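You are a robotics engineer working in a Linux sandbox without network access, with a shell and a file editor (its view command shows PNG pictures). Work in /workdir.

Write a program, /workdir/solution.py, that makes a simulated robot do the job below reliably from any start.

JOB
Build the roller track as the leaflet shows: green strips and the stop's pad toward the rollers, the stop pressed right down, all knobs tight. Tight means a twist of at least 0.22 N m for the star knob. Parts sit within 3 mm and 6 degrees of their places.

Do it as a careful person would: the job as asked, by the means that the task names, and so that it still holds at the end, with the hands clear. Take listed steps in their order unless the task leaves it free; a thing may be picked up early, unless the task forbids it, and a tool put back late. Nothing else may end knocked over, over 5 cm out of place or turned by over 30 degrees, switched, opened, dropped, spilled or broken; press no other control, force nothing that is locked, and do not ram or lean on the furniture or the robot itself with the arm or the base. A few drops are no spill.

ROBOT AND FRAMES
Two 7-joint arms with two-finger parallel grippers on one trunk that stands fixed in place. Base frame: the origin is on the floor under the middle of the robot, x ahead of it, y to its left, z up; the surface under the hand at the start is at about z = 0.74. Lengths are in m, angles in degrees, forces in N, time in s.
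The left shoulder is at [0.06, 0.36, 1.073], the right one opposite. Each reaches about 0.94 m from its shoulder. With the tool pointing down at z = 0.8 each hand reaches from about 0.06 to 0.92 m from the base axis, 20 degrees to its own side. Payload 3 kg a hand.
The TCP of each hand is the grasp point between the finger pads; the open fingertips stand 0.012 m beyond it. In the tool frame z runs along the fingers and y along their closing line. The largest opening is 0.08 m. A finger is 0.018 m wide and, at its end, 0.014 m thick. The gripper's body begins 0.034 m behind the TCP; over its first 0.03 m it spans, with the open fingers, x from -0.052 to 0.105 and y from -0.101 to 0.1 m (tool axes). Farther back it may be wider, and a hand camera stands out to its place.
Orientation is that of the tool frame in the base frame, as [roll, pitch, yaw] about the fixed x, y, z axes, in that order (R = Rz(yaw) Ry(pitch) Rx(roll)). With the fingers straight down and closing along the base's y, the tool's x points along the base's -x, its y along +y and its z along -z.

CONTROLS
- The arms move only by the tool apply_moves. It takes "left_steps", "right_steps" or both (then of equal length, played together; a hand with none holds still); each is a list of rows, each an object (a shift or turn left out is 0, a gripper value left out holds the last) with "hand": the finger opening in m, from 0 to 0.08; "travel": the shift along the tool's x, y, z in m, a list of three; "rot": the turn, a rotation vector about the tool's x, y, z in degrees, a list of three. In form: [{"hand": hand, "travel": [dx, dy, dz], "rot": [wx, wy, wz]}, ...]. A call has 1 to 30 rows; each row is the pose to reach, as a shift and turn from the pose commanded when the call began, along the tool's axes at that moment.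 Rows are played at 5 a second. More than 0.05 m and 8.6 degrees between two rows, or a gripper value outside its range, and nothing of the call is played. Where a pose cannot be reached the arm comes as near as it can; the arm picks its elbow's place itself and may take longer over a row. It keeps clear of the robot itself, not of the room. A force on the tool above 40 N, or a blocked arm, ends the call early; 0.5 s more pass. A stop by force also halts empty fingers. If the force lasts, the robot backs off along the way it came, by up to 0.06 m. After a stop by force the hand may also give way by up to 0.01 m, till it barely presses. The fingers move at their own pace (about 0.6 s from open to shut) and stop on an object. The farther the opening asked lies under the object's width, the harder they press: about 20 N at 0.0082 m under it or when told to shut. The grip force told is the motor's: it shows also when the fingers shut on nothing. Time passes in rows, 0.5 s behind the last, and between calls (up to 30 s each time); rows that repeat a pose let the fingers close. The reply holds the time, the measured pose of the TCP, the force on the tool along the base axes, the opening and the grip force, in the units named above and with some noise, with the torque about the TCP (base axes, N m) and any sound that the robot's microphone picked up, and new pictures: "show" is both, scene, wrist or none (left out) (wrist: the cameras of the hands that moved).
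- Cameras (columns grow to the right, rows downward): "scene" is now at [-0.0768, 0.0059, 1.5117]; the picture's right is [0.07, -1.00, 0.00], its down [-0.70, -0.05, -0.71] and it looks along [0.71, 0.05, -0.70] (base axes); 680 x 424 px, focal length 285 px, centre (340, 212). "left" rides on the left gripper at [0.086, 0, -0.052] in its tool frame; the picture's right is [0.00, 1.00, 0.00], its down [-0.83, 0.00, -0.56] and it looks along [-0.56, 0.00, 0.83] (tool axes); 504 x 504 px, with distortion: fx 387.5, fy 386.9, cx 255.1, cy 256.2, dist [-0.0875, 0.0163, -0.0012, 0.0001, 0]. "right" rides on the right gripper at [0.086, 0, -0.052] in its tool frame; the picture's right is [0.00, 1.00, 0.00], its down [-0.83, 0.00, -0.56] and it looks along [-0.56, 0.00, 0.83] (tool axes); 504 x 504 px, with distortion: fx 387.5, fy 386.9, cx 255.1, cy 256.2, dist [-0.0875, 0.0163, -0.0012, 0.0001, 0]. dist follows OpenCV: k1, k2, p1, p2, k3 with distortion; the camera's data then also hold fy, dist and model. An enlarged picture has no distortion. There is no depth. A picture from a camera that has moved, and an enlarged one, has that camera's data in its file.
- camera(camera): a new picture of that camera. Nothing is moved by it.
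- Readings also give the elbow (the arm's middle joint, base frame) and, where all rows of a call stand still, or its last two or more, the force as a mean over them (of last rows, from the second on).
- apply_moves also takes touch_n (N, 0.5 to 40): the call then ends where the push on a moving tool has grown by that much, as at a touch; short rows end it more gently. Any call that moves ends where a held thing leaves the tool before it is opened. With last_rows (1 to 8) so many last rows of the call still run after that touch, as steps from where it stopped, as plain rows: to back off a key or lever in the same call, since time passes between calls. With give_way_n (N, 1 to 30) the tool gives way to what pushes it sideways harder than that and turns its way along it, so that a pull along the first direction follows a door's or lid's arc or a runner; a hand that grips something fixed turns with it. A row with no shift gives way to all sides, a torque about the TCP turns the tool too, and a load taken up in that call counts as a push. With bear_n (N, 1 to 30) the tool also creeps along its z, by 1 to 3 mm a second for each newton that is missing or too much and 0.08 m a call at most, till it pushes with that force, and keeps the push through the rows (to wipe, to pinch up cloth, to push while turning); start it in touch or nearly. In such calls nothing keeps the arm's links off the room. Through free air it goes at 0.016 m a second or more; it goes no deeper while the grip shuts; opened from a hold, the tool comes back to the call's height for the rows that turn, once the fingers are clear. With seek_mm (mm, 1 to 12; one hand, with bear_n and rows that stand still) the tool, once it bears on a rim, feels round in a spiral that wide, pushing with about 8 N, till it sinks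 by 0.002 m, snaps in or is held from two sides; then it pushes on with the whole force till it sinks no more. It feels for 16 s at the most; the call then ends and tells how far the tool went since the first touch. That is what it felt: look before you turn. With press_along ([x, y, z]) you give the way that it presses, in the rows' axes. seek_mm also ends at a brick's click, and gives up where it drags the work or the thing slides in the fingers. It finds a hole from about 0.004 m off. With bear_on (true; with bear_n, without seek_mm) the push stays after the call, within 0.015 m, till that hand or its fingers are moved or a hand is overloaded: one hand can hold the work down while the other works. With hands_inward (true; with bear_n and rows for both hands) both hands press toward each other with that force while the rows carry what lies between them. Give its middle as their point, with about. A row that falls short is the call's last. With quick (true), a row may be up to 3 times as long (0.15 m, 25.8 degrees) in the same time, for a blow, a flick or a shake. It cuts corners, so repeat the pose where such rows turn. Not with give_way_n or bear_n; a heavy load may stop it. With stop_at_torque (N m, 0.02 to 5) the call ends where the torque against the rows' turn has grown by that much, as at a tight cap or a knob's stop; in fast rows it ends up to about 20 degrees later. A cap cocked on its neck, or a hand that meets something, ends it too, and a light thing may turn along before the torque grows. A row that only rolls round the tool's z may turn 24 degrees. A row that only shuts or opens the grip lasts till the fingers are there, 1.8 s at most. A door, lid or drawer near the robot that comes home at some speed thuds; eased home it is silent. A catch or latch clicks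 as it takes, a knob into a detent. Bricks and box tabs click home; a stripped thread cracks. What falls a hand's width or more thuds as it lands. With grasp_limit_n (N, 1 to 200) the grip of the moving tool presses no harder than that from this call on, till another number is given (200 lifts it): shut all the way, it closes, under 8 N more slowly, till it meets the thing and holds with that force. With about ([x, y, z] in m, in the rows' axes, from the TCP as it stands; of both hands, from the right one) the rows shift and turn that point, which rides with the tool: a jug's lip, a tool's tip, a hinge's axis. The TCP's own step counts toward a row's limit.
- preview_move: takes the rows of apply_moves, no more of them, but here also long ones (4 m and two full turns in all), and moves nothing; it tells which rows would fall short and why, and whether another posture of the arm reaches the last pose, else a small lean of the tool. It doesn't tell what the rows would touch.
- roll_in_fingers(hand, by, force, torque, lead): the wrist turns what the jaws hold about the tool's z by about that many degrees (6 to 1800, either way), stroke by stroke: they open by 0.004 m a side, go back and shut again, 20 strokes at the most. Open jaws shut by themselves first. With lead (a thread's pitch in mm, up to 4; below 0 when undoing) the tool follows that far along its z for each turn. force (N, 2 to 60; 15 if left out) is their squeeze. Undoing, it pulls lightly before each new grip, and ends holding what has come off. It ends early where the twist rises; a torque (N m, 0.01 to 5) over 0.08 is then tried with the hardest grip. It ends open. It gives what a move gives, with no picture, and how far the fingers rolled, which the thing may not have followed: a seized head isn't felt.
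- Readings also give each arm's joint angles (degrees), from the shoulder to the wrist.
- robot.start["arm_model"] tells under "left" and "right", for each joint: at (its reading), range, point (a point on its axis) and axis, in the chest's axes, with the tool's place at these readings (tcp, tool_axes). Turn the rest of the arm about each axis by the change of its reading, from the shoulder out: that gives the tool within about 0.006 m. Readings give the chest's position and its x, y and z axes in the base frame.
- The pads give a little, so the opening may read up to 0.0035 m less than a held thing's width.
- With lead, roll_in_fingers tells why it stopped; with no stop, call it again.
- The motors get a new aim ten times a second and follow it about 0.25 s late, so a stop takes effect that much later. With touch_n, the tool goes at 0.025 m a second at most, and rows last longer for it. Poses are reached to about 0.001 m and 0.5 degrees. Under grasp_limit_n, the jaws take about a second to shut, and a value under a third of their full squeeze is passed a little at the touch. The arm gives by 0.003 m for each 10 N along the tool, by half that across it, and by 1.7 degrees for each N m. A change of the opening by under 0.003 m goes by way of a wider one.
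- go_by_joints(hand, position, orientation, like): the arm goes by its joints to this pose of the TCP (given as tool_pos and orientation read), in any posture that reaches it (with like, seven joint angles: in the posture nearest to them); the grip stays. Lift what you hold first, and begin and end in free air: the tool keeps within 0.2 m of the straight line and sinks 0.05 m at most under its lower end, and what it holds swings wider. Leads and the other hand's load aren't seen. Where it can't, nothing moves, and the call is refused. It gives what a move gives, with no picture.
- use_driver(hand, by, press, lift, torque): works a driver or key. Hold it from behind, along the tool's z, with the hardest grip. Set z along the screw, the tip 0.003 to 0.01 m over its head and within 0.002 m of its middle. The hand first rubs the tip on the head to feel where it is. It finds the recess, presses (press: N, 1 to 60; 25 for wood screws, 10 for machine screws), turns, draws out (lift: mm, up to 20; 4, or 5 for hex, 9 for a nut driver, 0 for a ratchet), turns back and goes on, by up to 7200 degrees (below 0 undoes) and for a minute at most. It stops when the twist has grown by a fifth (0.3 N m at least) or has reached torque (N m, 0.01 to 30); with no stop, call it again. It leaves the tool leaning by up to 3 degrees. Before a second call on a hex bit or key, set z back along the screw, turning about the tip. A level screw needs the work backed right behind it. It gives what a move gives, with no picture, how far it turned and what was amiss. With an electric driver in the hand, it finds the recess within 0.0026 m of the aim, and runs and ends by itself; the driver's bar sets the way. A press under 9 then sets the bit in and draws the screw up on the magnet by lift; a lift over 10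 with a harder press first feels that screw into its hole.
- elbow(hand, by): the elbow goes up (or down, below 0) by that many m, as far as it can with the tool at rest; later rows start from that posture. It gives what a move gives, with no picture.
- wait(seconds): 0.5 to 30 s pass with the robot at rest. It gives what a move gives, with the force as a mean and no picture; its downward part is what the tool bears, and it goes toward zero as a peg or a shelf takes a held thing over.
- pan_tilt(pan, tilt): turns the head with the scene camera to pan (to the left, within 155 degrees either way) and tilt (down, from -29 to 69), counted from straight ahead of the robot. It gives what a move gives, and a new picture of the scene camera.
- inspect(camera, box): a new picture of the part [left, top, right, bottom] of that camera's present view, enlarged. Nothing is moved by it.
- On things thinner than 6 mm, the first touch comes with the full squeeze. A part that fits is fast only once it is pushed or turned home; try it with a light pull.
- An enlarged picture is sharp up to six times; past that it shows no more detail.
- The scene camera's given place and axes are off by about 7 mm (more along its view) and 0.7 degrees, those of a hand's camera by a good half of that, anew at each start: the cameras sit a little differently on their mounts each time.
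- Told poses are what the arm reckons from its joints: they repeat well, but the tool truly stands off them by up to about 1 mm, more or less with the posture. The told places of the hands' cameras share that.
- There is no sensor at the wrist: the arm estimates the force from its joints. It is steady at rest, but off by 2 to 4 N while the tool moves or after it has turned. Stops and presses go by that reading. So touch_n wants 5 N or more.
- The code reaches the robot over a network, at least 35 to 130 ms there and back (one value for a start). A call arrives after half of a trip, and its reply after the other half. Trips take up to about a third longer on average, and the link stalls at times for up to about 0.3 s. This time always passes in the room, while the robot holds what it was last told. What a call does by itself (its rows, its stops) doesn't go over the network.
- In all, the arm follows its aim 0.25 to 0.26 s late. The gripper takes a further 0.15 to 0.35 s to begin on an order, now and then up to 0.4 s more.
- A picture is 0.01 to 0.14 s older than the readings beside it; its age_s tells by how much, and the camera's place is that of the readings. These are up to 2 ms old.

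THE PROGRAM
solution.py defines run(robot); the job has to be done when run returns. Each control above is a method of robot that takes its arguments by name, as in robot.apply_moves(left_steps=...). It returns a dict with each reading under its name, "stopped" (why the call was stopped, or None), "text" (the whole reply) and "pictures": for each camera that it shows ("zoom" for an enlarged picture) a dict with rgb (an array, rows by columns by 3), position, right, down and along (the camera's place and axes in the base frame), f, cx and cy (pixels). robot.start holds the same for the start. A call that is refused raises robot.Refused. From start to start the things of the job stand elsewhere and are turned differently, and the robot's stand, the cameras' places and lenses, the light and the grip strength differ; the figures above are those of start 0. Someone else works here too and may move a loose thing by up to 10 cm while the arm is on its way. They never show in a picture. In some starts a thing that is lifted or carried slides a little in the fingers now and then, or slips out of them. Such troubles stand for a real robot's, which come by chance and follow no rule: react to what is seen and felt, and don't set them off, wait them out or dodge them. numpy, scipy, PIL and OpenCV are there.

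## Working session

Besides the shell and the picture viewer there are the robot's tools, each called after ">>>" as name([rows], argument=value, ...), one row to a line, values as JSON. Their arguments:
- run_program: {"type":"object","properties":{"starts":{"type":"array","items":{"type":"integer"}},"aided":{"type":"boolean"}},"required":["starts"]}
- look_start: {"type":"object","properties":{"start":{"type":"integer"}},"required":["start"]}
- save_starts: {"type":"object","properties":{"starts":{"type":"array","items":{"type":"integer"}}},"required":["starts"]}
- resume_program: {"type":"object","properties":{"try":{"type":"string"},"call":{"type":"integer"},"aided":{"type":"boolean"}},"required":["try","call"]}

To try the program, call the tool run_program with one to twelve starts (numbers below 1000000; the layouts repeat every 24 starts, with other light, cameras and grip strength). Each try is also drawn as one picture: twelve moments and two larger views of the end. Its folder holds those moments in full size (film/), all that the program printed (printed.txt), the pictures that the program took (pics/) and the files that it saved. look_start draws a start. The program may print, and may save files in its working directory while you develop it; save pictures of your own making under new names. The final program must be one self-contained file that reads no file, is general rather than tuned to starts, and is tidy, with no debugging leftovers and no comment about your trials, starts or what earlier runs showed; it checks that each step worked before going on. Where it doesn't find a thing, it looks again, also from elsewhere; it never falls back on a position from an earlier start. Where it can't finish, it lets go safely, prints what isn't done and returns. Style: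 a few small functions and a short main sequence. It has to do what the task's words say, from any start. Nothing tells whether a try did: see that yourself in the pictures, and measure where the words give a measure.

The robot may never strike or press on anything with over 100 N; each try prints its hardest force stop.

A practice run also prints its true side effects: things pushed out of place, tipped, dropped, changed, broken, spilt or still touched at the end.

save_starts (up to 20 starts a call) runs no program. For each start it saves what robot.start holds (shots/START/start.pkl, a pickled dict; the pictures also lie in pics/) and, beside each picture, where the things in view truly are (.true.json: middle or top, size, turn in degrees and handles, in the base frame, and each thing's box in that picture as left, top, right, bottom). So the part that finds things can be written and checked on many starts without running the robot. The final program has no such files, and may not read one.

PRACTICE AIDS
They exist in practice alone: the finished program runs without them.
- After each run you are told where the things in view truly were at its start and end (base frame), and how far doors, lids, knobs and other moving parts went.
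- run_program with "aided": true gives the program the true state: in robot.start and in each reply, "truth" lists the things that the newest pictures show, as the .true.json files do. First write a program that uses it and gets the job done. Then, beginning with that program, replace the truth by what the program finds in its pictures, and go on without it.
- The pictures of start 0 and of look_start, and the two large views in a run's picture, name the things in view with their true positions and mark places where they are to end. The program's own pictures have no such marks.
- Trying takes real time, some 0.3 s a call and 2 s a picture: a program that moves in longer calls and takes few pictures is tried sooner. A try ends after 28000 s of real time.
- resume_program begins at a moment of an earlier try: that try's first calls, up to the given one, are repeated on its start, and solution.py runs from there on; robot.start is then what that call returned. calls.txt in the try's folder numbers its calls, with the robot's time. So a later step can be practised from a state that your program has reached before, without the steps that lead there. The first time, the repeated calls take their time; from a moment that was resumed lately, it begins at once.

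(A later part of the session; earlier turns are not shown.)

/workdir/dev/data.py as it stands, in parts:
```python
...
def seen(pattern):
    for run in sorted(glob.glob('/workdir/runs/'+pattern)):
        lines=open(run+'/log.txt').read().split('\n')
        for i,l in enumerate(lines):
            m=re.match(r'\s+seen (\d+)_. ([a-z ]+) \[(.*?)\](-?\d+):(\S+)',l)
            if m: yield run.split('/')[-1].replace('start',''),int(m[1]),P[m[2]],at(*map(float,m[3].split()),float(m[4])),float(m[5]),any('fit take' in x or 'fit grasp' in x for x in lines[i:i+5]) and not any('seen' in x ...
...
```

>>> run_program(starts=[96,97,98,99,100,101,102,103,104,105,106,107])

```text
start 96: the program ran to its end; ended at 1624 s after 860 calls; force stops 0; side effects: none; picture: runs/036_start96/film.png
truly, at the start (base frame, m): steel roller middle [0.714, 0.352, 0.76], turned -75.0 degrees; steel roller middle [0.743, 0.24, 0.76], turned -75.0 degrees; steel roller middle [0.813, -0.246, 0.76], turned -86.0 degrees; steel roller middle [0.817, -0.303, 0.76], turned -86.0 degrees; brake roller middle [0.729, 0.296, 0.76], turned -75.0 degrees; steel roller middle [0.82, -0.361, 0.76], turned -86.0 degrees; guide rail middle [0.554, 0.192, 0.75], turned -85.0 degrees; guide rail middle [0.606, -0.182, 0.75], turned -92.0 degrees; star knob middle [0.702, -0.509, 0.751], turned -118.0 degrees; star knob middle [0.66, -0.434, 0.751], turned -118.0 degrees; star knob middle [0.783, -0.434, 0.751], turned -103.0 degrees; star knob middle [0.9, -0.448, 0.751], turned -125.0 degrees; end stop middle [0.724, 0.467, 0.766], turned -83.0 degrees; roller cradle middle [0.729, 0.296, 0.749], turned -75.0 degrees; roller cradle middle [0.817, -0.303, 0.749], turned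 -86.0 degrees
truly, at the end (base frame, m): steel roller middle [0.827, 0.096, 0.78], turned -90.0 degrees; steel roller middle [0.828, 0.152, 0.78], turned -90.0 degrees; steel roller middle [0.827, -0.017, 0.78], turned -90.0 degrees; steel roller middle [0.827, 0.039, 0.78], turned -90.0 degrees; brake roller middle [0.827, -0.073, 0.78], turned -90.0 degrees; steel roller middle [0.827, -0.128, 0.78], turned -90.0 degrees; guide rail middle [0.903, 0.012, 0.8], turned 90.0 degrees; guide rail middle [0.751, 0.012, 0.8], turned -90.0 degrees; star knob middle [0.748, -0.1, 0.821], turned 8.0 degrees; star knob middle [0.906, 0.124, 0.821], turned 176.0 degrees; star knob middle [0.748, 0.124, 0.821], turned -88.0 degrees; star knob middle [0.906, -0.1, 0.821], turned -92.0 degrees; end stop middle [0.827, -0.174, 0.802], turned -90.0 degrees; roller cradle middle [0.73, 0.293, 0.749], turned -75.0 degrees; roller cradle middle [0.817, -0.302, 0.749], turned -87.0 degrees
The roller track is built.

start 97: the program ran to its end; ended at 1624 s after 867 calls; force stops 0; side effects: none; picture: runs/036_start97/film.png
truly, at the start (base frame, m): steel roller middle [0.78, 0.354, 0.76], turned -95.0 degrees; steel roller middle [0.769, 0.238, 0.76], turned -95.0 degrees; steel roller middle [0.836, -0.239, 0.76], turned -98.0 degrees; steel roller middle [0.828, -0.297, 0.76], turned -98.0 degrees; brake roller middle [0.775, 0.296, 0.76], turned -95.0 degrees; steel roller middle [0.82, -0.354, 0.76], turned -98.0 degrees; guide rail middle [0.624, 0.258, 0.75], turned -84.0 degrees; guide rail middle [0.63, -0.208, 0.75], turned -98.0 degrees; star knob middle [0.586, -0.445, 0.751], turned -94.0 degrees; star knob middle [0.702, -0.36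, 0.751], turned -100.0 degrees; star knob middle [0.697, -0.45, 0.751], turned -97.0 degrees; star knob middle [0.904, -0.47, 0.751], turned -72.0 degrees; end stop middle [0.817, 0.467, 0.766], turned -121.0 degrees; roller cradle middle [0.775, 0.296, 0.749], turned -95.0 degrees; roller cradle middle [0.828, -0.297, 0.749], turned -98.0 degrees
truly, at the end (base frame, m): steel roller middle [0.827, 0.096, 0.78], turned -90.0 degrees; steel roller middle [0.827, 0.152, 0.78], turned -90.0 degrees; steel roller middle [0.827, -0.128, 0.78], turned -90.0 degrees; steel roller middle [0.827, -0.016, 0.78], turned -90.0 degrees; brake roller middle [0.827, -0.072, 0.78], turned -90.0 degrees; steel roller middle [0.826, 0.04, 0.78], turned -90.0 degrees; guide rail middle [0.903, 0.012, 0.8], turned 90.0 degrees; guide rail middle [0.751, 0.011, 0.8], turned -90.0 degrees; star knob middle [0.906, 0.124, 0.821], turned 172.0 degrees; star knob middle [0.748, -0.1, 0.821], turned -3.0 degrees; star knob middle [0.748, 0.124, 0.821], turned -84.0 degrees; star knob middle [0.906, -0.1, 0.821], turned -96.0 degrees; end stop middle [0.827, -0.174, 0.802], turned -90.0 degrees; roller cradle middle [0.774, 0.296, 0.749], turned -95.0 degrees; roller cradle middle [0.828, -0.297, 0.749], turned -98.0 degrees
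The roller track is built.

start 98: the program ran to its end; ended at 1745 s after 936 calls; force stops 0; side effects: none; picture: runs/036_start98/film.png
truly, at the start (base frame, m): steel roller middle [0.728, 0.368, 0.76], turned -95.0 degrees; steel roller middle [0.718, 0.253, 0.76], turned -95.0 degrees; steel roller middle [0.723, -0.257, 0.76], turned -96.0 degrees; steel roller middle [0.716, -0.315, 0.76], turned -96.0 degrees; brake roller middle [0.723, 0.31, 0.76], turned -95.0 degrees; steel roller middle [0.71, -0.372, 0.76], turned -96.0 degrees; guide rail middle [0.574, 0.295, 0.75], turned -92.0 degrees; guide rail middle [0.552, -0.247, 0.75], turned -85.0 degrees; star knob middle [0.68, -0.506, 0.751], turned -100.0 degrees; star knob middle [0.716, -0.44, 0.751], turned -103.0 degrees; star knob middle [0.847, -0.33, 0.751], turned -60.0 degrees; star knob middle [0.91, -0.398, 0.751], turned -118.0 degrees; end stop middle [0.854, 0.484, 0.766], turned -105.0 degrees; roller cradle middle [0.723, 0.31, 0.749], turned -95.0 degrees; roller cradle middle [0.716, -0.315, 0.749], turned -96.0 degrees
truly, at the end (base frame, m): steel roller middle [0.826, 0.096, 0.78], turned -90.0 degrees; steel roller middle [0.827, 0.152, 0.78], turned -90.0 degrees; steel roller middle [0.828, -0.128, 0.78], turned -90.0 degrees; steel roller middle [0.827, -0.016, 0.78], turned -90.0 degrees; brake roller middle [0.827, -0.073, 0.78], turned -90.0 degrees; steel roller middle [0.827, 0.04, 0.78], turned -90.0 degrees; guide rail middle [0.904, 0.012, 0.8], turned 90.0 degrees; guide rail middle [0.75, 0.012, 0.8], turned -90.0 degrees; star knob middle [0.906, 0.124, 0.821], turned 178.0 degrees; star knob middle [0.748, -0.1, 0.821],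 turned -2.0 degrees; star knob middle [0.748, 0.124, 0.821], turned -29.0 degrees; star knob middle [0.906, -0.1, 0.821], turned -91.0 degrees; end stop middle [0.827, -0.174, 0.802], turned -90.0 degrees; roller cradle middle [0.717, -0.314, 0.749], turned -96.0 degrees; roller cradle middle [0.722, 0.307, 0.749], turned -95.0 degrees
fit_far_rail: stopped in row 15 (left hand): the held thing left the tool; the commanded pose is now the measured one
start_knob: the knob's thread hasn't taken
start_knob: the knob's thread hasn't taken
The roller track is built.

start 99: the program ran to its end; ended at 1677 s after 950 calls; force stops 0; side effects: none; picture: runs/036_start99/film.png
truly, at the start (base frame, m): steel roller middle [0.845, 0.357, 0.76], turned -116.0 degrees; steel roller middle [0.794, 0.252, 0.76], turned -116.0 degrees; steel roller middle [0.712, -0.253, 0.76], turned -90.0 degrees; steel roller middle [0.713, -0.311, 0.76], turned -90.0 degrees; brake roller middle [0.819, 0.305, 0.76], turned -116.0 degrees; steel roller middle [0.713, -0.369, 0.76], turned -90.0 degrees; guide rail middle [0.588, 0.272, 0.75], turned -101.0 degrees; guide rail middle [0.577, -0.242, 0.75], turned -96.0 degrees; star knob middle [0.624, -0.45, 0.751], turned -106.0 degrees; star knob middle [0.725, -0.5, 0.751], turned -80.0 degrees; star knob middle [0.851, -0.335, 0.751], turned -51.0 degrees; star knob middle [0.853, -0.483, 0.751], turned -106.0 degrees; end stop middle [0.754, 0.457, 0.766], turned -66.0 degrees; roller cradle middle [0.713, -0.311, 0.749], turned -90.0 degrees; roller cradle middle [0.819, 0.305, 0.749], turned -116.0 degrees
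truly, at the end (base frame, m): steel roller middle [0.827, 0.096, 0.78], turned -90.0 degrees; steel roller middle [0.827, 0.152, 0.78], turned -90.0 degrees; steel roller middle [0.827, -0.128, 0.78], turned -90.0 degrees; steel roller middle [0.827, -0.016, 0.78], turned -90.0 degrees; brake roller middle [0.826, -0.072, 0.78], turned -90.0 degrees; steel roller middle [0.828, 0.04, 0.78], turned -90.0 degrees; guide rail middle [0.903, 0.013, 0.8], turned 90.0 degrees; guide rail middle [0.751, 0.013, 0.8], turned -90.0 degrees; star knob middle [0.906, 0.124, 0.821], turned 178.0 degrees; star knob middle [0.748, -0.1, 0.821], turned 56.0 degrees; star knob middle [0.748, 0.124, 0.821], turned -30.0 degrees; star knob middle [0.906, -0.1, 0.821], turned -88.0 degrees; end stop middle [0.827, -0.174, 0.802], turned -90.0 degrees; roller cradle middle [0.713, -0.312, 0.749], turned -90.0 degrees; roller cradle middle [0.819, 0.304, 0.749], turned -116.0 degrees
fit_near_rail: the rail doesn't go into its place
The roller track is built.

start 100: the program ran to its end; ended at 1748 s after 901 calls; force stops 0; side effects: none; picture: runs/036_start100/film.png
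truly, at the start (base frame, m): steel roller middle [0.798, 0.369, 0.76], turned -102.0 degrees; steel roller middle [0.774, 0.256, 0.76], turned -102.0 degrees; steel roller middle [0.779, -0.262, 0.76], turned -93.0 degrees; steel roller middle [0.776, -0.319, 0.76], turned -93.0 degrees; brake roller middle [0.786, 0.313, 0.76], turned -102.0 degrees; steel roller middle [0.773, -0.377, 0.76], turned -93.0 degrees; guide rail middle [0.597, 0.291, 0.75], turned -68.0 degrees; guide rail middle [0.589, -0.263, 0.75], turned -88.0 degrees; star knob middle [0.649, -0.412, 0.751], turned -76.0 degrees; star knob middle [0.708, -0.493, 0.751], turned -94.0 degrees; star knob middle [0.798, -0.498, 0.751], turned -90.0 degrees; star knob middle [0.893, -0.374, 0.751], turned -108.0 degrees; end stop middle [0.826, 0.45, 0.766], turned -85.0 degrees; roller cradle middle [0.786, 0.313, 0.749], turned -102.0 degrees; roller cradle middle [0.776, -0.319, 0.749], turned -93.0 degrees
truly, at the end (base frame, m): steel roller middle [0.827, 0.152, 0.78], turned -90.0 degrees; steel roller middle [0.827, 0.096, 0.78], turned -90.0 degrees; steel roller middle [0.827, -0.128, 0.78], turned -90.0 degrees; steel roller middle [0.828, -0.016, 0.78], turned -90.0 degrees; brake roller middle [0.826, -0.072, 0.78], turned -90.0 degrees; steel roller middle [0.828, 0.04, 0.78], turned -90.0 degrees; guide rail middle [0.903, 0.012, 0.8], turned 90.0 degrees; guide rail middle [0.751, 0.012, 0.8], turned -90.0 degrees; star knob middle [0.906, 0.124, 0.821], turned -113.0 degrees; star knob middle [0.748, -0.1, 0.821], turned 6.0 degrees; star knob middle [0.748, 0.124, 0.821], turned -18.0 degrees; star knob middle [0.906, -0.1, 0.821], turned -88.0 degrees; end stop middle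 [0.827, -0.174, 0.802], turned -90.0 degrees; roller cradle middle [0.776, -0.319, 0.749], turned -93.0 degrees; roller cradle middle [0.786, 0.314, 0.749], turned -102.0 degrees
fit_near_rail: stopped in row 7 (right hand): the held thing left the tool; the commanded pose is now the measured one
start_knob: stopped in row 20 (right hand): the held thing left the tool; the commanded pose is now the measured one
start_knob: stopped in row 10 (right hand): the held thing left the tool; the commanded pose is now the measured one
The roller track is built.

start 101: the program ran to its end; ended at 1741 s after 875 calls; force stops 0; side effects: none; picture: runs/036_start101/film.png
truly, at the start (base frame, m): steel roller middle [0.755, 0.371, 0.76], turned -83.0 degrees; steel roller middle [0.77, 0.256, 0.76], turned -83.0 degrees; steel roller middle [0.767, -0.247, 0.76], turned -98.0 degrees; steel roller middle [0.759, -0.305, 0.76], turned -98.0 degrees; brake roller middle [0.762, 0.314, 0.76], turned -83.0 degrees; steel roller middle [0.75, -0.362, 0.76], turned -98.0 degrees; guide rail middle [0.573, 0.246, 0.75], turned -94.0 degrees; guide rail middle [0.586, -0.297, 0.75], turned -79.0 degrees; star knob middle [0.737, -0.516, 0.751], turned -82.0 degrees; star knob middle [0.714, -0.438, 0.751], turned -92.0 degrees; star knob middle [0.793, -0.451, 0.751], turned -78.0 degrees; star knob middle [0.878, -0.442, 0.751], turned -64.0 degrees; end stop middle [0.749, 0.455, 0.766], turned -98.0 degrees; roller cradle middle [0.762, 0.314, 0.749], turned -83.0 degrees; roller cradle middle [0.759, -0.305, 0.749], turned -98.0 degrees
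truly, at the end (base frame, m): steel roller middle [0.827, 0.096, 0.78], turned -90.0 degrees; steel roller middle [0.826, 0.152, 0.78], turned -90.0 degrees; steel roller middle [0.827, -0.128, 0.78], turned -90.0 degrees; steel roller middle [0.826, -0.016, 0.78], turned -90.0 degrees; brake roller middle [0.827, -0.072, 0.78], turned -90.0 degrees; steel roller middle [0.828, 0.04, 0.78], turned -90.0 degrees; guide rail middle [0.903, 0.012, 0.8], turned 90.0 degrees; guide rail middle [0.751, 0.012, 0.8], turned -90.0 degrees; star knob middle [0.748, -0.1, 0.821], turned 62.0 degrees; star knob middle [0.906, 0.124, 0.821], turned -178.0 degrees; star knob middle [0.748, 0.124, 0.821], turned -82.0 degrees; star knob middle [0.906, -0.1, 0.821], turned -25.0 degrees; end stop middle [0.827, -0.174, 0.802], turned -90.0 degrees; roller cradle middle [0.759, -0.304, 0.749], turned -98.0 degrees; roller cradle middle [0.763, 0.313, 0.749], turned -82.0 degrees
fit_far_rail: the rail isn't seen where it should be
The roller track is built.

start 102: the program ran to its end; ended at 2616 s after 915 calls; force stops 0; side effects: none; picture: runs/036_start102/film.png
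truly, at the start (base frame, m): steel roller middle [0.783, 0.378, 0.76], turned -88.0 degrees; steel roller middle [0.786, 0.263, 0.76], turned -88.0 degrees; steel roller middle [0.774, -0.25, 0.76], turned -106.0 degrees; steel roller middle [0.759, -0.305, 0.76], turned -106.0 degrees; brake roller middle [0.785, 0.321, 0.76], turned -88.0 degrees; steel roller middle [0.743, -0.361, 0.76], turned -106.0 degrees; guide rail middle [0.615, 0.156, 0.75], turned -82.0 degrees; guide rail middle [0.585, -0.186, 0.75], turned -89.0 degrees; star knob middle [0.599, -0.451, 0.751], turned -87.0 degrees; star knob middle [0.654, -0.476, 0.751], turned -121.0 degrees; star knob middle [0.784, -0.466, 0.751], turned -107.0 degrees; star knob middle [0.889, -0.418, 0.751], turned -112.0 degrees; end stop middle [0.79, 0.469, 0.766], turned -56.0 degrees; roller cradle middle [0.759, -0.305, 0.749], turned -106.0 degrees
truly, at the end (base frame, m): steel roller middle [0.825, 0.096, 0.78], turned -90.0 degrees; steel roller middle [0.825, 0.152, 0.78], turned -90.0 degrees; steel roller middle [0.825, -0.128, 0.78], turned -90.0 degrees; steel roller middle [0.826, -0.016, 0.78], turned -90.0 degrees; brake roller middle [0.826, -0.072, 0.78], turned -90.0 degrees; steel roller middle [0.825, 0.04, 0.78], turned -90.0 degrees; guide rail middle [0.903, 0.012, 0.8], turned -90.0 degrees; guide rail middle [0.751, 0.012, 0.8], turned -90.0 degrees; star knob middle [0.906, 0.124, 0.821], turned -78.0 degrees; star knob middle [0.748, -0.1, 0.821], turned 0.0 degrees; star knob middle [0.748, 0.124, 0.821], turned -97.0 degrees; end stop middle [0.827, -0.174, 0.802], turned -90.0 degrees; roller cradle middle [0.759, -0.305, 0.749], turned -106.0 degrees; roller cradle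 middle [0.784, 0.318, 0.749], turned -88.0 degrees
fit_roller: stopped in row 9 (left hand): the held thing left the tool; the commanded pose is now the measured one
fit_far_rail: stopped in row 23 (left hand): the held thing left the tool; the commanded pose is now the measured one
start_knob: stopped in row 21 (right hand): the held thing left the tool; the commanded pose is now the measured one
start_knob: no loose knob is found within reach
start_knob: no loose knob is found within reach
start_knob: no loose knob is found within reach
start_knob: no loose knob is found within reach
start_knob: no loose knob is found within reach
start_knob: no loose knob is found within reach
start_knob: no loose knob is found within reach
Not done: start_knob, tighten_knob

start 103: the program ran to its end; ended at 1719 s after 888 calls; force stops 0; side effects: none; picture: runs/036_start103/film.png
truly, at the start (base frame, m): steel roller middle [0.826, 0.338, 0.76], turned -92.0 degrees; steel roller middle [0.823, 0.222, 0.76], turned -92.0 degrees; steel roller middle [0.819, -0.257, 0.76], turned -74.0 degrees; steel roller middle [0.836, -0.313, 0.76], turned -74.0 degrees; brake roller middle [0.825, 0.28, 0.76], turned -92.0 degrees; steel roller middle [0.852, -0.369, 0.76], turned -74.0 degrees; guide rail middle [0.598, 0.239, 0.75], turned -105.0 degrees; guide rail middle [0.592, -0.342, 0.75], turned -98.0 degrees; star knob middle [0.669, -0.423, 0.751], turned -91.0 degrees; star knob middle [0.829, -0.507, 0.751], turned -114.0 degrees; star knob middle [0.788, -0.449, 0.751], turned -96.0 degrees; star knob middle [0.727, -0.465, 0.751], turned -113.0 degrees; end stop middle [0.721, 0.465, 0.766], turned -129.0 degrees; roller cradle middle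 [0.836, -0.313, 0.749], turned -74.0 degrees; roller cradle middle [0.825, 0.28, 0.749], turned -92.0 degrees
truly, at the end (base frame, m): steel roller middle [0.827, 0.096, 0.78], turned -90.0 degrees; steel roller middle [0.827, 0.152, 0.78], turned -90.0 degrees; steel roller middle [0.826, 0.039, 0.78], turned -90.0 degrees; steel roller middle [0.827, -0.016, 0.78], turned -90.0 degrees; brake roller middle [0.828, -0.072, 0.78], turned -90.0 degrees; steel roller middle [0.827, -0.128, 0.78], turned -90.0 degrees; guide rail middle [0.904, 0.012, 0.8], turned 90.0 degrees; guide rail middle [0.751, 0.012, 0.8], turned -90.0 degrees; star knob middle [0.906, 0.124, 0.821], turned 175.0 degrees; star knob middle [0.906, -0.1, 0.821], turned -95.0 degrees; star knob middle [0.748, 0.124, 0.821], turned -87.0 degrees; star knob middle [0.748, -0.1, 0.821], turned 2.0 degrees; end stop middle [0.827, -0.174, 0.802], turned -90.0 degrees; roller cradle middle [0.836, -0.313, 0.749], turned -74.0 degrees; roller cradle middle [0.825, 0.279, 0.749], turned -92.0 degrees
fit_far_rail: the rail isn't seen where it should be
The roller track is built.

start 104: the program ran to its end; ended at 1640 s after 900 calls; force stops 0; side effects: none; picture: runs/036_start104/film.png
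truly, at the start (base frame, m): steel roller middle [0.752, 0.363, 0.76], turned -93.0 degrees; steel roller middle [0.745, 0.247, 0.76], turned -93.0 degrees; steel roller middle [0.736, -0.248, 0.76], turned -91.0 degrees; steel roller middle [0.735, -0.306, 0.76], turned -91.0 degrees; brake roller middle [0.748, 0.305, 0.76], turned -93.0 degrees; steel roller middle [0.734, -0.364, 0.76], turned -91.0 degrees; guide rail middle [0.633, 0.183, 0.75], turned -91.0 degrees; guide rail middle [0.59, -0.202, 0.75], turned -90.0 degrees; star knob middle [0.563, -0.431, 0.751], turned -99.0 degrees; star knob middle [0.686, -0.457, 0.751], turned -107.0 degrees; star knob middle [0.766, -0.488, 0.751], turned -112.0 degrees; star knob middle [0.864, -0.33, 0.751], turned -103.0 degrees; end stop middle [0.657, 0.447, 0.766], turned -79.0 degrees; roller cradle middle [0.735, -0.306, 0.749], turned -91.0 degrees; roller cradle middle [0.748, 0.305, 0.749], turned -93.0 degrees
truly, at the end (base frame, m): steel roller middle [0.828, 0.096, 0.78], turned -90.0 degrees; steel roller middle [0.828, 0.152, 0.78], turned -90.0 degrees; steel roller middle [0.827, -0.129, 0.78], turned -90.0 degrees; steel roller middle [0.828, -0.016, 0.78], turned -90.0 degrees; brake roller middle [0.828, -0.072, 0.78], turned -90.0 degrees; steel roller middle [0.829, 0.04, 0.78], turned -90.0 degrees; guide rail middle [0.904, 0.012, 0.8], turned 90.0 degrees; guide rail middle [0.75, 0.012, 0.8], turned -90.0 degrees; star knob middle [0.748, -0.1, 0.821], turned 2.0 degrees; star knob middle [0.906, 0.124, 0.821], turned 179.0 degrees; star knob middle [0.748, 0.124, 0.821], turned -84.0 degrees; star knob middle [0.906, -0.1, 0.821], turned -93.0 degrees; end stop middle [0.827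, -0.174, 0.802], turned -90.0 degrees; roller cradle middle [0.736, -0.304, 0.749], turned -91.0 degrees; roller cradle middle [0.748, 0.306, 0.749], turned -93.0 degrees
fit_near_rail: the rail isn't seen where it should be
fit_near_rail: the fingers don't get round the rail
The roller track is built.

start 105: the program ran to its end; ended at 1690 s after 861 calls; force stops 0; side effects: none; picture: runs/036_start105/film.png
truly, at the start (base frame, m): steel roller middle [0.8, 0.353, 0.76], turned -104.0 degrees; steel roller middle [0.772, 0.241, 0.76], turned -104.0 degrees; steel roller middle [0.721, -0.242, 0.76], turned -92.0 degrees; steel roller middle [0.719, -0.3, 0.76], turned -92.0 degrees; brake roller middle [0.786, 0.297, 0.76], turned -104.0 degrees; steel roller middle [0.717, -0.358, 0.76], turned -92.0 degrees; guide rail middle [0.63, 0.306, 0.75], turned -90.0 degrees; guide rail middle [0.576, -0.251, 0.75], turned -95.0 degrees; star knob middle [0.638, -0.446, 0.751], turned -64.0 degrees; star knob middle [0.842, -0.35, 0.751], turned -72.0 degrees; star knob middle [0.778, -0.474, 0.751], turned -71.0 degrees; star knob middle [0.886, -0.451, 0.751], turned -96.0 degrees; end stop middle [0.754, 0.464, 0.766], turned -86.0 degrees; roller cradle middle [0.719, -0.3, 0.749], turned -92.0 degrees; roller cradle middle [0.786, 0.297, 0.749], turned -104.0 degrees
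truly, at the end (base frame, m): steel roller middle [0.827, 0.152, 0.78], turned -90.0 degrees; steel roller middle [0.827, 0.096, 0.78], turned -90.0 degrees; steel roller middle [0.827, -0.128, 0.78], turned -90.0 degrees; steel roller middle [0.827, -0.016, 0.78], turned -90.0 degrees; brake roller middle [0.827, -0.072, 0.78], turned -90.0 degrees; steel roller middle [0.826, 0.04, 0.78], turned -90.0 degrees; guide rail middle [0.903, 0.012, 0.8], turned 90.0 degrees; guide rail middle [0.751, 0.012, 0.8], turned -90.0 degrees; star knob middle [0.906, 0.124, 0.821], turned -111.0 degrees; star knob middle [0.748, 0.124, 0.821], turned -78.0 degrees; star knob middle [0.748, -0.1, 0.821], turned 69.0 degrees; star knob middle [0.906, -0.1, 0.821], turned -77.0 degrees; end stop middle [0.827, -0.174, 0.802], turned -90.0 degrees; roller cradle middle [0.719, -0.301, 0.749], turned -92.0 degrees; roller cradle middle [0.786, 0.299, 0.749], turned -104.0 degrees
pass_stop: the stop isn't seen where it should be
The roller track is built.

start 106: the program ran to its end; ended at 1612 s after 905 calls; force stops 0; side effects: none; picture: runs/036_start106/film.png
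truly, at the start (base frame, m): steel roller middle [0.736, 0.354, 0.76], turned -88.0 degrees; steel roller middle [0.74, 0.238, 0.76], turned -88.0 degrees; steel roller middle [0.791, -0.268, 0.76], turned -78.0 degrees; steel roller middle [0.803, -0.324, 0.76], turned -78.0 degrees; brake roller middle [0.738, 0.296, 0.76], turned -88.0 degrees; steel roller middle [0.815, -0.381, 0.76], turned -78.0 degrees; guide rail middle [0.622, 0.186, 0.75], turned -90.0 degrees; guide rail middle [0.596, -0.178, 0.75], turned -100.0 degrees; star knob middle [0.571, -0.393, 0.751], turned -99.0 degrees; star knob middle [0.712, -0.472, 0.751], turned -59.0 degrees; star knob middle [0.784, -0.495, 0.751], turned -112.0 degrees; star knob middle [0.867, -0.484, 0.751], turned -55.0 degrees; end stop middle [0.673, 0.433, 0.766], turned -96.0 degrees; roller cradle middle [0.738, 0.296, 0.749], turned -88.0 degrees
truly, at the end (base frame, m): steel roller middle [0.827, 0.096, 0.78], turned -90.0 degrees; steel roller middle [0.827, 0.151, 0.78], turned -90.0 degrees; steel roller middle [0.826, 0.039, 0.78], turned -90.0 degrees; steel roller middle [0.827, -0.016, 0.78], turned -90.0 degrees; brake roller middle [0.828, -0.073, 0.78], turned -90.0 degrees; steel roller middle [0.827, -0.129, 0.78], turned -90.0 degrees; guide rail middle [0.903, 0.012, 0.8], turned 90.0 degrees; guide rail middle [0.751, 0.012, 0.8], turned -90.0 degrees; star knob middle [0.906, 0.124, 0.821], turned 174.0 degrees; star knob middle [0.748, -0.1, 0.821], turned 60.0 degrees; star knob middle [0.748, 0.124, 0.821], turned -94.0 degrees; star knob middle [0.906, -0.1, 0.821], turned -40.0 degrees; end stop middle [0.827, -0.174, 0.802], turned -90.0 degrees; roller cradle middle [0.738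, 0.296, 0.749], turned -88.0 degrees; roller cradle middle [0.803, -0.325, 0.749], turned -78.0 degrees
tighten_knob: the knob isn't down and tight
The roller track is built.

start 107: the program ran to its end; ended at 1649 s after 895 calls; force stops 0; side effects: none; picture: runs/036_start107/film.png
truly, at the start (base frame, m): steel roller middle [0.758, 0.348, 0.76], turned -68.0 degrees; steel roller middle [0.801, 0.24, 0.76], turned -68.0 degrees; steel roller middle [0.837, -0.237, 0.76], turned -93.0 degrees; steel roller middle [0.833, -0.295, 0.76], turned -93.0 degrees; brake roller middle [0.779, 0.294, 0.76], turned -68.0 degrees; steel roller middle [0.83, -0.353, 0.76], turned -93.0 degrees; guide rail middle [0.563, 0.192, 0.75], turned -90.0 degrees; guide rail middle [0.583, -0.236, 0.75], turned -105.0 degrees; star knob middle [0.66, -0.431, 0.751], turned -88.0 degrees; star knob middle [0.687, -0.338, 0.751], turned -127.0 degrees; star knob middle [0.721, -0.47, 0.751], turned -116.0 degrees; star knob middle [0.797, -0.433, 0.751], turned -66.0 degrees; end stop middle [0.848, 0.473, 0.766], turned -65.0 degrees; roller cradle middle [0.779, 0.294, 0.749], turned -68.0 degrees; roller cradle middle [0.833, -0.295, 0.749], turned -93.0 degrees
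truly, at the end (base frame, m): steel roller middle [0.827, 0.096, 0.78], turned -90.0 degrees; steel roller middle [0.827, 0.152, 0.78], turned -90.0 degrees; steel roller middle [0.827, -0.128, 0.78], turned -90.0 degrees; steel roller middle [0.827, -0.016, 0.78], turned -90.0 degrees; brake roller middle [0.827, -0.072, 0.78], turned -90.0 degrees; steel roller middle [0.827, 0.04, 0.78], turned -90.0 degrees; guide rail middle [0.903, 0.012, 0.8], turned 90.0 degrees; guide rail middle [0.751, 0.012, 0.8], turned -90.0 degrees; star knob middle [0.906, 0.124, 0.821], turned -123.0 degrees; star knob middle [0.748, -0.1, 0.821], turned -5.0 degrees; star knob middle [0.748, 0.124, 0.821], turned -88.0 degrees; star knob middle [0.906, -0.1, 0.821], turned -34.0 degrees; end stop middle [0.827, -0.174, 0.802], turned -90.0 degrees; roller cradle middle [0.78, 0.293, 0.749], turned -68.0 degrees; roller cradle middle [0.833, -0.296, 0.749], turned -93.0 degrees
fit_far_rail: the rail isn't seen where it should be
The roller track is built.
```

```bash
cd /workdir && grep -H TROUBLE runs/036_*/log.txt | cut -c1-170 | sed 's#runs/036_##; s#/log.txt##'; grep -n "^STEP" runs/036_start102/log.txt; cat dev/lb
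```

```text
start100:TROUBLE 236 stopped in row 7 (right hand): the held thing left the tool; the commanded pose is now the measured one
start100:TROUBLE 576 stopped in row 20 (right hand): the held thing left the tool; the commanded pose is now the measured one
start100:TROUBLE 590 stopped in row 10 (right hand): the held thing left the tool; the commanded pose is now the measured one
start101:TROUBLE 216 the rail isn't seen where it should be
start102:TROUBLE 113 stopped in row 9 (left hand): the held thing left the tool; the commanded pose is now the measured one
start102:TROUBLE 204 stopped in row 23 (left hand): the held thing left the tool; the commanded pose is now the measured one
start102:TROUBLE 540 stopped in row 21 (right hand): the held thing left the tool; the commanded pose is now the measured one
start103:TROUBLE 186 the rail isn't seen where it should be
start104:TROUBLE 247 the rail isn't seen where it should be
start105:TROUBLE 143 the stop isn't seen where it should be
start106:TROUBLE 588 the knob isn't down and tight
start107:TROUBLE 212 the rail isn't seen where it should be
start98:TROUBLE 187 stopped in row 15 (left hand): the held thing left the tool; the commanded pose is now the measured one
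start98:TROUBLE 304 the knob's thread hasn't taken
start98:TROUBLE 526 the knob's thread hasn't taken
3:STEP 0 find_frame right call 2 15:04:05
13:STEP 1 find_frame left call 11 15:04:34
24:STEP 2 fit_roller left call 21 15:05:06
43:STEP 3 fit_roller left call 39 15:05:48
64:STEP 4 fit_roller right call 59 15:06:35
88:STEP 5 fit_roller right call 82 15:07:28
109:STEP 6 fit_roller left call 102 15:08:16
141:STEP 7 fit_roller right call 132 15:09:14
161:STEP 8 pass_stop left call 151 15:10:03
180:STEP 9 fit_stop right call 169 15:10:52
197:STEP 10 press_stop right call 185 15:11:37
204:STEP 11 fit_far_rail left call 191 15:11:49
274:STEP 12 fit_near_rail right call 254 15:14:32
302:STEP 13 pass_knob right call 286 15:15:41
317:STEP 14 start_knob left call 300 15:16:11
337:STEP 15 tighten_knob left call 319 15:16:52
548:STEP 16 start_knob right call 529 15:25:06
584:STEP 17 tighten_knob right call 563 15:27:26
668:STEP 18 start_knob right call 646 15:31:25
689:STEP 19 tighten_knob left call 666 15:32:19
771:STEP 20 start_knob right call 747 15:37:40
#!/usr/bin/env python3
# brief log: lb RUN first_call last_call [x: no moves]
import sys,re,glob
a,b=int(sys.argv[2]),int(sys.argv[3]); call=0; moves=len(sys.argv)<5
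for l in open(glob.glob(f'/workdir/runs/{sys.argv[1]}')[0]+'/log.txt'):
    m=re.search(r'#(\d+)|(\d{4})_[lr]|call (\d+)',l)
    if m: call=int(next(g for g in m.groups() if g))
    if not a<=call<=b: continue
    l=re.sub(r' +',' ',l.rstrip()); l=re.sub(r'-0\.0\b','0',l); l=re.sub(r'\.0\b','',l)
    if l.startswith(' fit'): print(l.replace(' fit measure','  m').replace(' fit ','  ')[:170])
    elif l.startswith(' #'):
        if moves or 'TOUCH' in l or 'stopped' in l: print(re.sub(r' q \[.*?\]| M \[.*?\]|yaw |lean ','',l)[:170] if 'Q' not in sys.argv[0] else re.sub('yaw |lean ','',l)[:220])
    else: print(l[:135])
```

View /workdir/runs/036_start102/film.png

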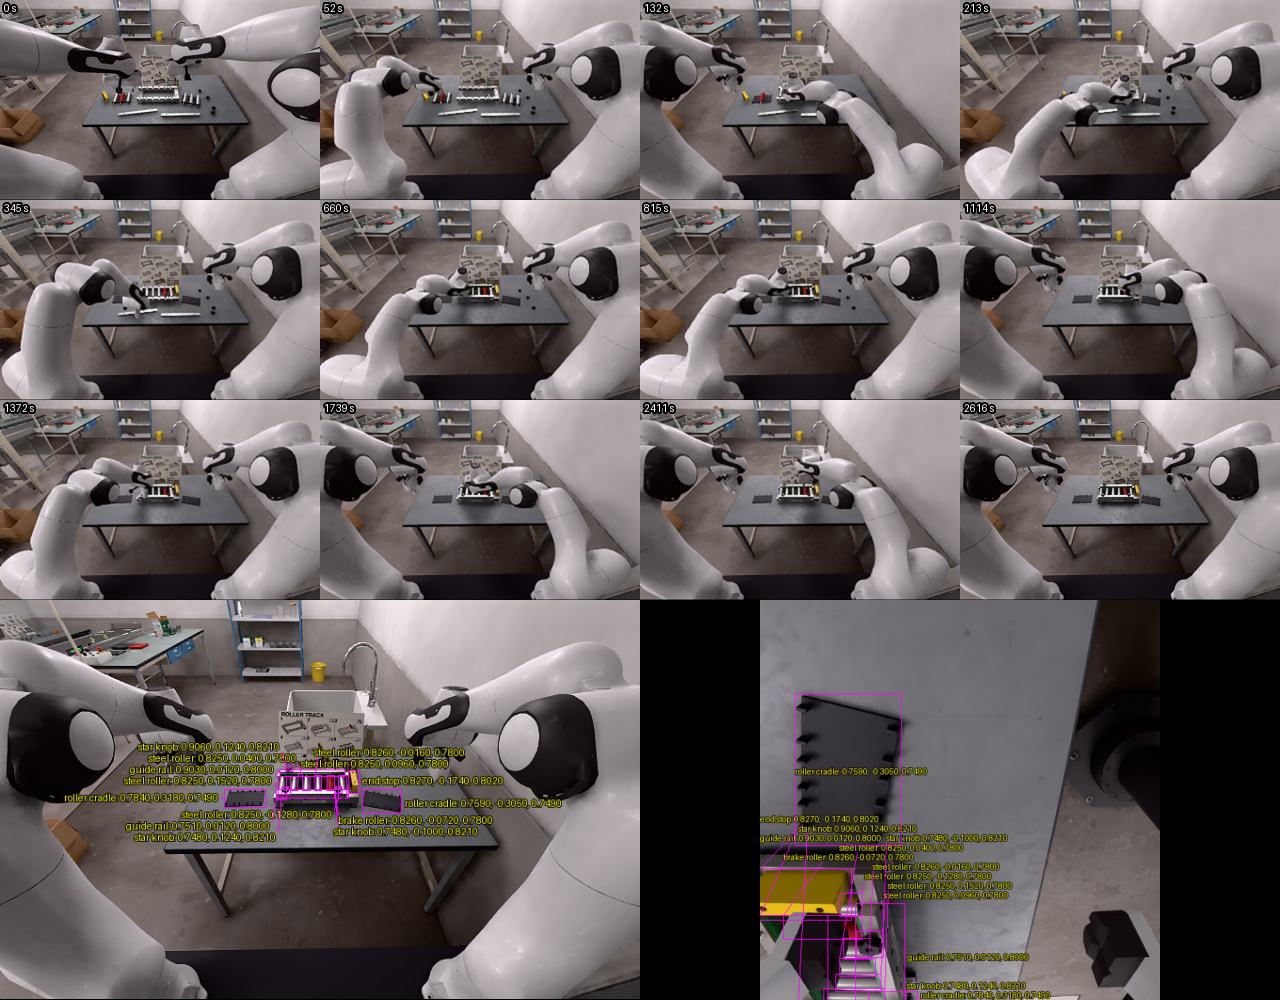

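```bash
cd /workdir && dev/lb 036_start102 191 254 | cut -c1-190; echo; dev/lb 036_start102 529 563; echo; dev/lb 036_start102 747 790 x
```

```text
  m 0191_r STOP n2 d [0.1 -0.4 0.1] [0 0 0.1] at [0.1 -190.4 36.1] [0 0 0.1] q 0.88 F[0.1 0.8 -0.6]0.62
STEP 11 fit_far_rail left call 191 15:11:49
 #192 r 326.7 [-2.1 -188.3 199.6] -39.8 0.2 F [0.2 -1.3 -2.1] w 79.8 0.2
 #193 r 329.6 [-200.2 -400.6 260] -90.1 0.2 F [0.8 -1.3 0.3] w 79.8 0
 #194 l 331.2 [-89.6 350.4 331.4] 89.9 25.1 F [3.7 3.5 -1] w 79.8 0
 seen 0195_l rail [-207.8 144.6 0.3]-79:0.51
 #196 l 336.1 [-204.4 140.2 253.9] 101 25.1 F [2.6 2 -1.1] w 79.8 0
 seen 0197_l rail [-214 143.7 -0.1]-82:0.99
 #198 l 338.2 [-210.1 138.3 252.1] 98.5 25.2 F [1.4 3.7 -1.5] w 79.8 0.1
 seen 0199_l rail [-214.3 143.8 -0.2]-82:0.98
 #200 l 342.2 [-212.2 144.4 62.6] 98.2 0.1 F [1.8 1.8 -1.6] w 43.7 0.2
 #201 l 344.6 [-212.2 144.8 16.1] 98.2 0.1 F [-0.5 -0.6 1.3] w 43.7 0.1
  grasp 0202_l RAIL n2 d [0.1 0 -0.1] [-0.1 0 -0.1] at [-214.2 143.8 -0.3] [0 0 -81.8] q 0.83
 #203 l 346.1 [-212.7 144.8 16.5] 98.2 0.1 F [-0.2 0.9 1.9] w 27.3 41
 #204 l 351.3 [-245.2 122.7 68.6] -126.7 0.1 F [-2.1 2.8 -2.6] w 0 31.2 stopped in row 23 (left hand): the held thing left the tool; the commanded pose is now the measure
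TROUBLE 204 stopped in row 23 (left hand): the held thing left the tool; the commanded pose is now the measured one
 #205 l 352.8 [-245 123.1 68.9] -126.7 0.1 F [-0.6 2.5 -2] w 3.8 0
 #206 l 354.2 [-245.4 123.7 128.7] -126.7 0.1 F [-1.5 2.3 -1.6] w 3.8 0.1
 #207 r 355.1 [-200.1 -400.4 260.1] -90 0.2 F [0.8 -1.1 -0.9] w 79.8 0
 #208 r 356.7 [-200.6 -400.5 320.3] -90 0.2 F [1.6 -2.4 -1.2] w 79.8 0
 #209 l 359 [-245.2 123.1 200.5] -126.6 0.4 F [-2.2 3.7 -0.1] w 80.1 0
 #210 l 363.6 [-199.9 399.6 260.2] 90.3 0.3 F [0.4 -0.2 0.9] w 80.1 0
 #211 r 364.6 [-199.9 -400.3 260.3] -90.1 0.2 F [-0.3 -1.4 0.3] w 79.8 0
 #212 l 368.1 [-227.4 129.3 251.2] 97.9 25.4 F [-1.8 1.4 0.9] w 80.1 0.1
 seen 0213_l rail [-226.3 97.8 0.7]-133:0.73
 #214 l 377.7 [-227.7 91.7 253.9] 46.9 25.3 F [0.3 0.2 0.7] w 80.1 0.1
 seen 0215_l rail [-226.7 97.4 0]-133:0.83
 #216 l 381.5 [-223.5 94.7 61.9] 47.1 0.3 F [-0.5 -1.6 2] w 44.1 0.1
 #217 l 383.9 [-223.4 94.8 17.3] 47.1 0.3 F [-0.6 1 0.3] w 44.1 0.1
  grasp 0218_l RAIL n2 d [-0.1 0.1 -0.3] [0 0 0] at [-226.8 97.5 -0.2] [0 0 -133] q 0.70
 #219 l 385.3 [-223.6 95 17.3] 47 0.3 F [-1.1 0.9 0] w 27.3 41.1
 #220 l 391.9 [-247.7 115.4 97.2] -137 0.6 F [-1.9 4.4 -4.6] w 27.3 41.1
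 #221 l 396.5 [-30.6 54.4 101.9] -96.1 0.4 F [-3 5.6 -4.7] w 27.3 41.2
  m 0222_l RAIL n2 d [-1.2 0 -0.2] [-0.3 0.1 0.2] at [-29 54.5 84.2] [-0.1 0.2 84.1] q 0.75 F[0.8 0.5 -0.1]0.65
 #223 l 398.2 [-29.8 55 82] -95.8 0.3 F [-3.2 5.7 -5.2] w 27.3 41.4
  m 0224_l RAIL n2 d [-0.1 0 0.1] [0.1 0 -0.3] at [-28.3 55.2 64.3] [-0.1 0.2 84.2] q 0.76 F[0.8 0.6 0.1]0.57
 #225 l 400.4 [-29.4 54.9 72.6] -96.2 0.5 F [0.7 -1.3 1.7] w 27.3 41.3
  m 0226_l RAIL n2 d [0.1 0 -0.1] [0 0 0.1] at [-27.8 55.1 54.9] [0.1 -0.2 83.8] q 0.75 F[0.6 0.3 0.1]0.61
 #227 l 402.6 [-29.6 55 72.7] -96.3 0.6 F [0.5 -0.4 -0.7] w 37.4 0
 #228 l 404 [-30.2 55 130.5] -96.3 0.6 F [3.1 0.4 -1.4] w 37.4 0
 #229 l 405.4 [-29.4 55 199.8] -96.3 0.6 F [0.6 -0.4 -2.3] w 79.4 0.1
 #230 l 413 [-21.1 215.5 216.6] -6.2 31.9 F [3.6 -4.5 2.9] w 79.4 0.1
 #231 r 415.1 [-55.7 -104.2 214.7] -6.3 31.9 F [1 -3.9 0.9] w 79.8 0.1
 #232 l 416.3 [-24.9 186.4 156] -6.6 31.8 F [4.1 -5.2 0.1] w 79.4 0.1
 #232 r 416.3 [-52.9 -73.8 155.5] -6.2 32.4 F [1.9 -1.8 0.8] w 79.8 0
  m 0233_l RAIL n2 d [-0.1 -3.4 1.2] [0 0 0] at [-28 51.7 56.1] [0.1 -0.2 83.9] q 0.73 F[0.5 0.2 -0.2]0.70 F[0.2 0 -0.2]0.69
 #235 l 418 [-24.2 180.6 117.5] -6.1 31.8 F [3.3 -3.5 1.3] w 79.4 0
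 #235 r 418 [-51.8 -75 116.9] -6.4 31.7 F [0.6 -1.1 -0.8] w 79.8 0
 #236 l 419.7 [-24 180.8 87.7] -6.1 31.8 F [-1.1 -2 -0.1] w 79.4 0
 #236 r 419.7 [-51.7 -75.2 86.7] -6.4 31.8 F [-0.1 -0.2 2.6] w 79.8 0
 #237 l 422.7 [-25.3 173.4 87.4] -5.6 31.4 F [2.2 13.9 0.9] w 80.1 2.4
 #237 r 422.7 [-49.3 -67.2 86.4] -6.4 31.5 F [-3.8 -16.8 4.2] w 80.1 1
 #238 l 429.3 [33.8 140.1 119.8] -2 31.7 F [0.8 15.3 -1.1] w 80.1 2.4
 #238 r 429.3 [27.7 -101.6 118.4] -2.5 31.8 F [-2.2 -17.8 -1.4] w 80.1 0.1
 #239 l 432.4 [68 120.9 119.8] 0.2 31.5 F [-0.3 17.5 -0.1] w 80.1 1.6
 #239 r 432.4 [71.6 -120.9 117.5] -0.1 31.9 F [-1 -17.8 0.2] w 80.1 0.2
  m 0240_l RAIL n2 d [0.7 -0.2 -1.4] [0.5 1.1 0.6] at [79.7 -0.2 86.6] [1.3 0.5 90.6] q 0.72 F[-0.2 -0.2 -0.2]0.81 F[0.1 -0.1 -0.1]0.56
 #242 l 434.7 [68.7 121.1 113.8] 0.2 31.5 F [-0.6 17.3 -1.6] w 80.1 2.6
 #242 r 434.7 [70.5 -120.4 114] -0.1 31.9 F [1.8 -18.7 0.7] w 80.1 0.6
  m 0243_l RAIL n2 d [-0.9 0 1.1] [-0.3 0.1 -0.3] at [79.6 0 81.7] [1.1 0.8 90.3] q 0.63 F[-0.4 -0.1 -0.2]0.78 F[-0.4 0 0.2]0.79
 #245 l 436.8 [68.4 120.7 113.5] 0.2 31.5 F [0.8 16.6 -0.6] w 80.1 2.3
 #245 r 436.8 [69.1 -120.7 114] -0.1 31.9 F [1.7 -19.5 0.4] w 80.1 0.3
  m 0246_l RAIL n2 d [-0.7 0 0.4] [-0.2 0.1 -0.3] at [78.5 -0.4 81.8] [1 1.1 90] q 0.72 F[-0.2 0 -0.3]0.76 F[0 0 0.1]0.65
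 #248 l 439.6 [68.3 121.1 106.3] 0.2 31.6 F [0.2 16.6 -0.8] w 80.1 2.2
 #248 r 439.6 [69.4 -120.4 107.2] -0.2 31.9 F [0.1 -18.6 0.5] w 80.1 0.4
  m 0249_l RAIL n2 d [0.2 -0.2 0.1] [-0.1 0 0.1] at [78.6 -0.2 74.7] [0.9 1.1 90] q 0.68 F[-0.3 -0.2 -0.3]0.79 F[0.2 -0.1 -0.1]0.56
 #251 l 442.9 [68 121.2 89.5] 0.2 31.6 F [-1.1 20.8 -1.1] w 80.1 1.7
 #251 r 442.9 [69.5 -120.4 90] -0.2 31.9 F [-1.3 -19.5 -1] w 80.1 0.7
 #252 l 446.7 [46.3 128.4 139.5] -0.1 32 F [-0.5 1.2 -2.4] w 79.4 0
 #252 r 446.7 [47.1 -128.4 139.8] 0.1 32.4 F [0.7 -0.7 -2.3] w 79.8 0.2
  m 0253_l RAIL n2 d [0.3 0.3 2] [0.1 0 0.1] at [79.3 0.3 52] [0.1 -0.1 90.1] q 0.67 F[0.2 -0.2 -0.4]0.66 F[0.1 0 0.3]0.76
STEP 12 fit_near_rail right call 254 15:14:32

 #529 l 916.5 [79.7 112 128.4] 6 34.8 F [1.3 0.1 -0.5] w 46.5 0
STEP 16 start_knob right call 529 15:25:06
 #530 l 918 [79.1 112.1 201.5] 6 34.9 F [-1.4 -0.3 0.7] w 79.4 0
 #531 l 920.7 [-199.9 400.1 260] 90 0.1 F [-0.1 -0.6 2.8] w 79.4 0
 #532 r 922.4 [-90 -349.7 331.9] -90.1 24.9 F [-1.7 2.5 -0.7] w 80.1 0
 seen 0533_r knob [62.4 -429.6 -0.1]-137:0.81 [-43.1 -477.3 -0.4]-15:0.74 [-173 -487.3 -0.4]30:0.68
 #534 r 927.2 [-173.5 -489.7 100.2] -150.2 5.2 F [0.5 0.3 -0.6] w 80.1 0
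 seen 0535_r knob [-172.9 -487.7 -0.7]-150:0.68
 #536 r 929.7 [-172.2 -487.2 60.4] -150.5 0.2 F [0.1 1.5 -0.3] w 45.8 0
 #537 r 932.1 [-172.5 -487 15.3] -150.5 0.2 F [1.6 0.4 0.3] w 45.8 0.1
  grasp 0538_r KNOB n2 d [0.4 0.5 -0.2] [0 0 -0.2] at [-172.5 -487.2 -0.9] [0 0 -150.6] q 0.58
 #539 r 933.6 [-172.6 -487 15.2] -150.5 0.2 F [2 0.3 -0.1] w 32.5 41.1
 #540 r 938.2 [-109.2 -227.3 118.1] -43.4 0.2 F [2.1 2.1 1.2] w 0 31.4 stopped in row 21 (right hand): the held thing left the tool; the commanded pose is now the measure
TROUBLE 540 stopped in row 21 (right hand): the held thing left the tool; the commanded pose is now the measured one
 #541 r 939.5 [-108.6 -229 117.6] -43.6 0.3 F [1.9 2.7 0.5] w 3.8 0.1 {'heard': 'thud, thud, thud, thud'}
 #542 r 941.3 [-108.8 -229.4 178.4] -43.7 0.3 F [2.5 2.3 -0.8] w 3.8 0.1
 #543 r 946.5 [-141.6 -357.6 100.5] -150.5 5.1 F [0.8 0.2 -0.4] w 80.1 0
 seen 0544_r knob
 #545 r 953.7 [-141.4 -357.9 200] -150.5 5.3 F [1.1 0.6 -1.1] w 80.1 0
 #546 r 955.4 [-141.3 -367.2 332.2] -89.9 25.1 F [0.8 1.5 -1.2] w 80.1 0
 seen 0547_r knob [-43 -477.8 -0.5]44:0.83 [62.8 -430 -0.3]-17:0.79
 #548 r 980.5 [-43.9 -478.9 100] -136.3 5.3 F [-0.8 -0.5 -1.1] w 80.1 0.1
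 seen 0549_r knob [-42.5 -477.6 -0.9]-137:0.76 [-50.6 -485.3 0.2]164:0.35
 #550 r 982.9 [-42.4 -477.9 60.1] -136.8 0.3 F [0.2 0.3 0] w 45.8 0
 #551 r 985.3 [-42.1 -477.6 14.9] -136.7 0.3 F [0.6 0.8 0.2] w 45.8 0.1
  grasp 0552_r KNOB n2 d [0.3 0.5 0.1] [0 0 -0.1] at [-42.2 -477.1 -0.7] [0 0 -136.6] q 0.69
 #553 r 987.1 [-42.1 -477.2 14.7] -136.7 0.3 F [0.4 0.5 0.2] w 32.5 40.7
 #554 r 992.9 [-80.3 -112.2 118.2] 5.3 0.3 F [1.7 0 -0.7] w 32.2 41
  m 0555_r KNOB n24 d [1.1 0.1 0.7] [0.1 0 0] at [-79.2 -112.1 103.5] [0 0 5.4] q 0.46 F[0 0.3 0.2]0.64
 #556 r 995.4 [-80.3 -112.1 98] 4.8 0.4 F [1.6 1.4 0.9] w 32.2 40.9
  m 0557_r KNOB n28 d [0.5 0 0.4] [-0.3 0.1 -0.2] at [-78.7 -112 83.8] [-0.2 0.2 4.7] q 0.44 F[-0.2 0.1 -0.1]0.59
 #558 r 998 [-80.2 -112.2 92.5] 4.7 0.3 F [-2.5 -1.5 5.7] w 32.2 41
 #559 r 999.8 [-79.1 -112.2 92.4] -41.1 0.2 F [-4 -2.4 4.8] w 31.8 41
 #560 r 1002 [-79.1 -112.2 92.4] -41.1 0.4 F [-2.1 -3.4 0.1] w 31.8 40.6 TOUCH
 #561 r 1003.9 [-79.1 -112.2 92.4] -41.1 0.3 F [-1 -4 0.2] w 31.8 41.3 TOUCH
 #562 r 1005.2 [-79.1 -111.1 92.3] -41.1 0.3 F [0.8 -0.6 1] w 41.6 0.1
 #563 r 1006.8 [-79.6 -111.3 152.7] -41.1 0.3 F [0.5 -0.9 -0.1] w 41.6 0.1
STEP 17 tighten_knob right call 563 15:27:26

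STEP 20 start_knob right call 747 15:37:40
 seen 0751_r knob
 seen 0753_r knob
 seen 0755_r knob
 seen 0757_r knob [158.4 -208.9 14.7]-162:0.34 up[0 1 0.1]
 seen 0759_r knob [-112.2 -195.4 8.7]114:0.41 up[0.4 0.7 0.6]
 seen 0761_r knob [-108.1 -186.3 8]62:0.34 up[0.1 0.8 0.6]
 seen 0764_r knob
 seen 0766_r knob [-323.2 -582 16]-168:0.45 up[0 1 0] [-25.2 -268.8 13.8]77:0.40 up[0 1 0] [-35.6 -301.1 15]75:0.34 up[-0.1 1 0]
 seen 0768_r knob
 seen 0770_r knob
 seen 0772_r knob
 seen 0777_r knob
 seen 0779_r knob
 seen 0781_r knob [190.3 -86.5 -0.1]89:0.35
 seen 0783_r knob [161.2 -220.4 16.3]-159:0.34 up[0.5 0.9 0.1]
 seen 0785_r knob [-98.7 -189.8 3.6]-151:0.38 up[0 0.4 0.9]
 seen 0787_r knob
 seen 0790_r knob [-1.5 -1.7 0.2]-15:0.33
```

```bash
cd /workdir && export OMP_NUM_THREADS=1 && dev/pm 3 0.8 036_102:213o 036_102:215o 036_102:215 036_102:544 036_102:547 036_102:759
```

```text
(no output)
```

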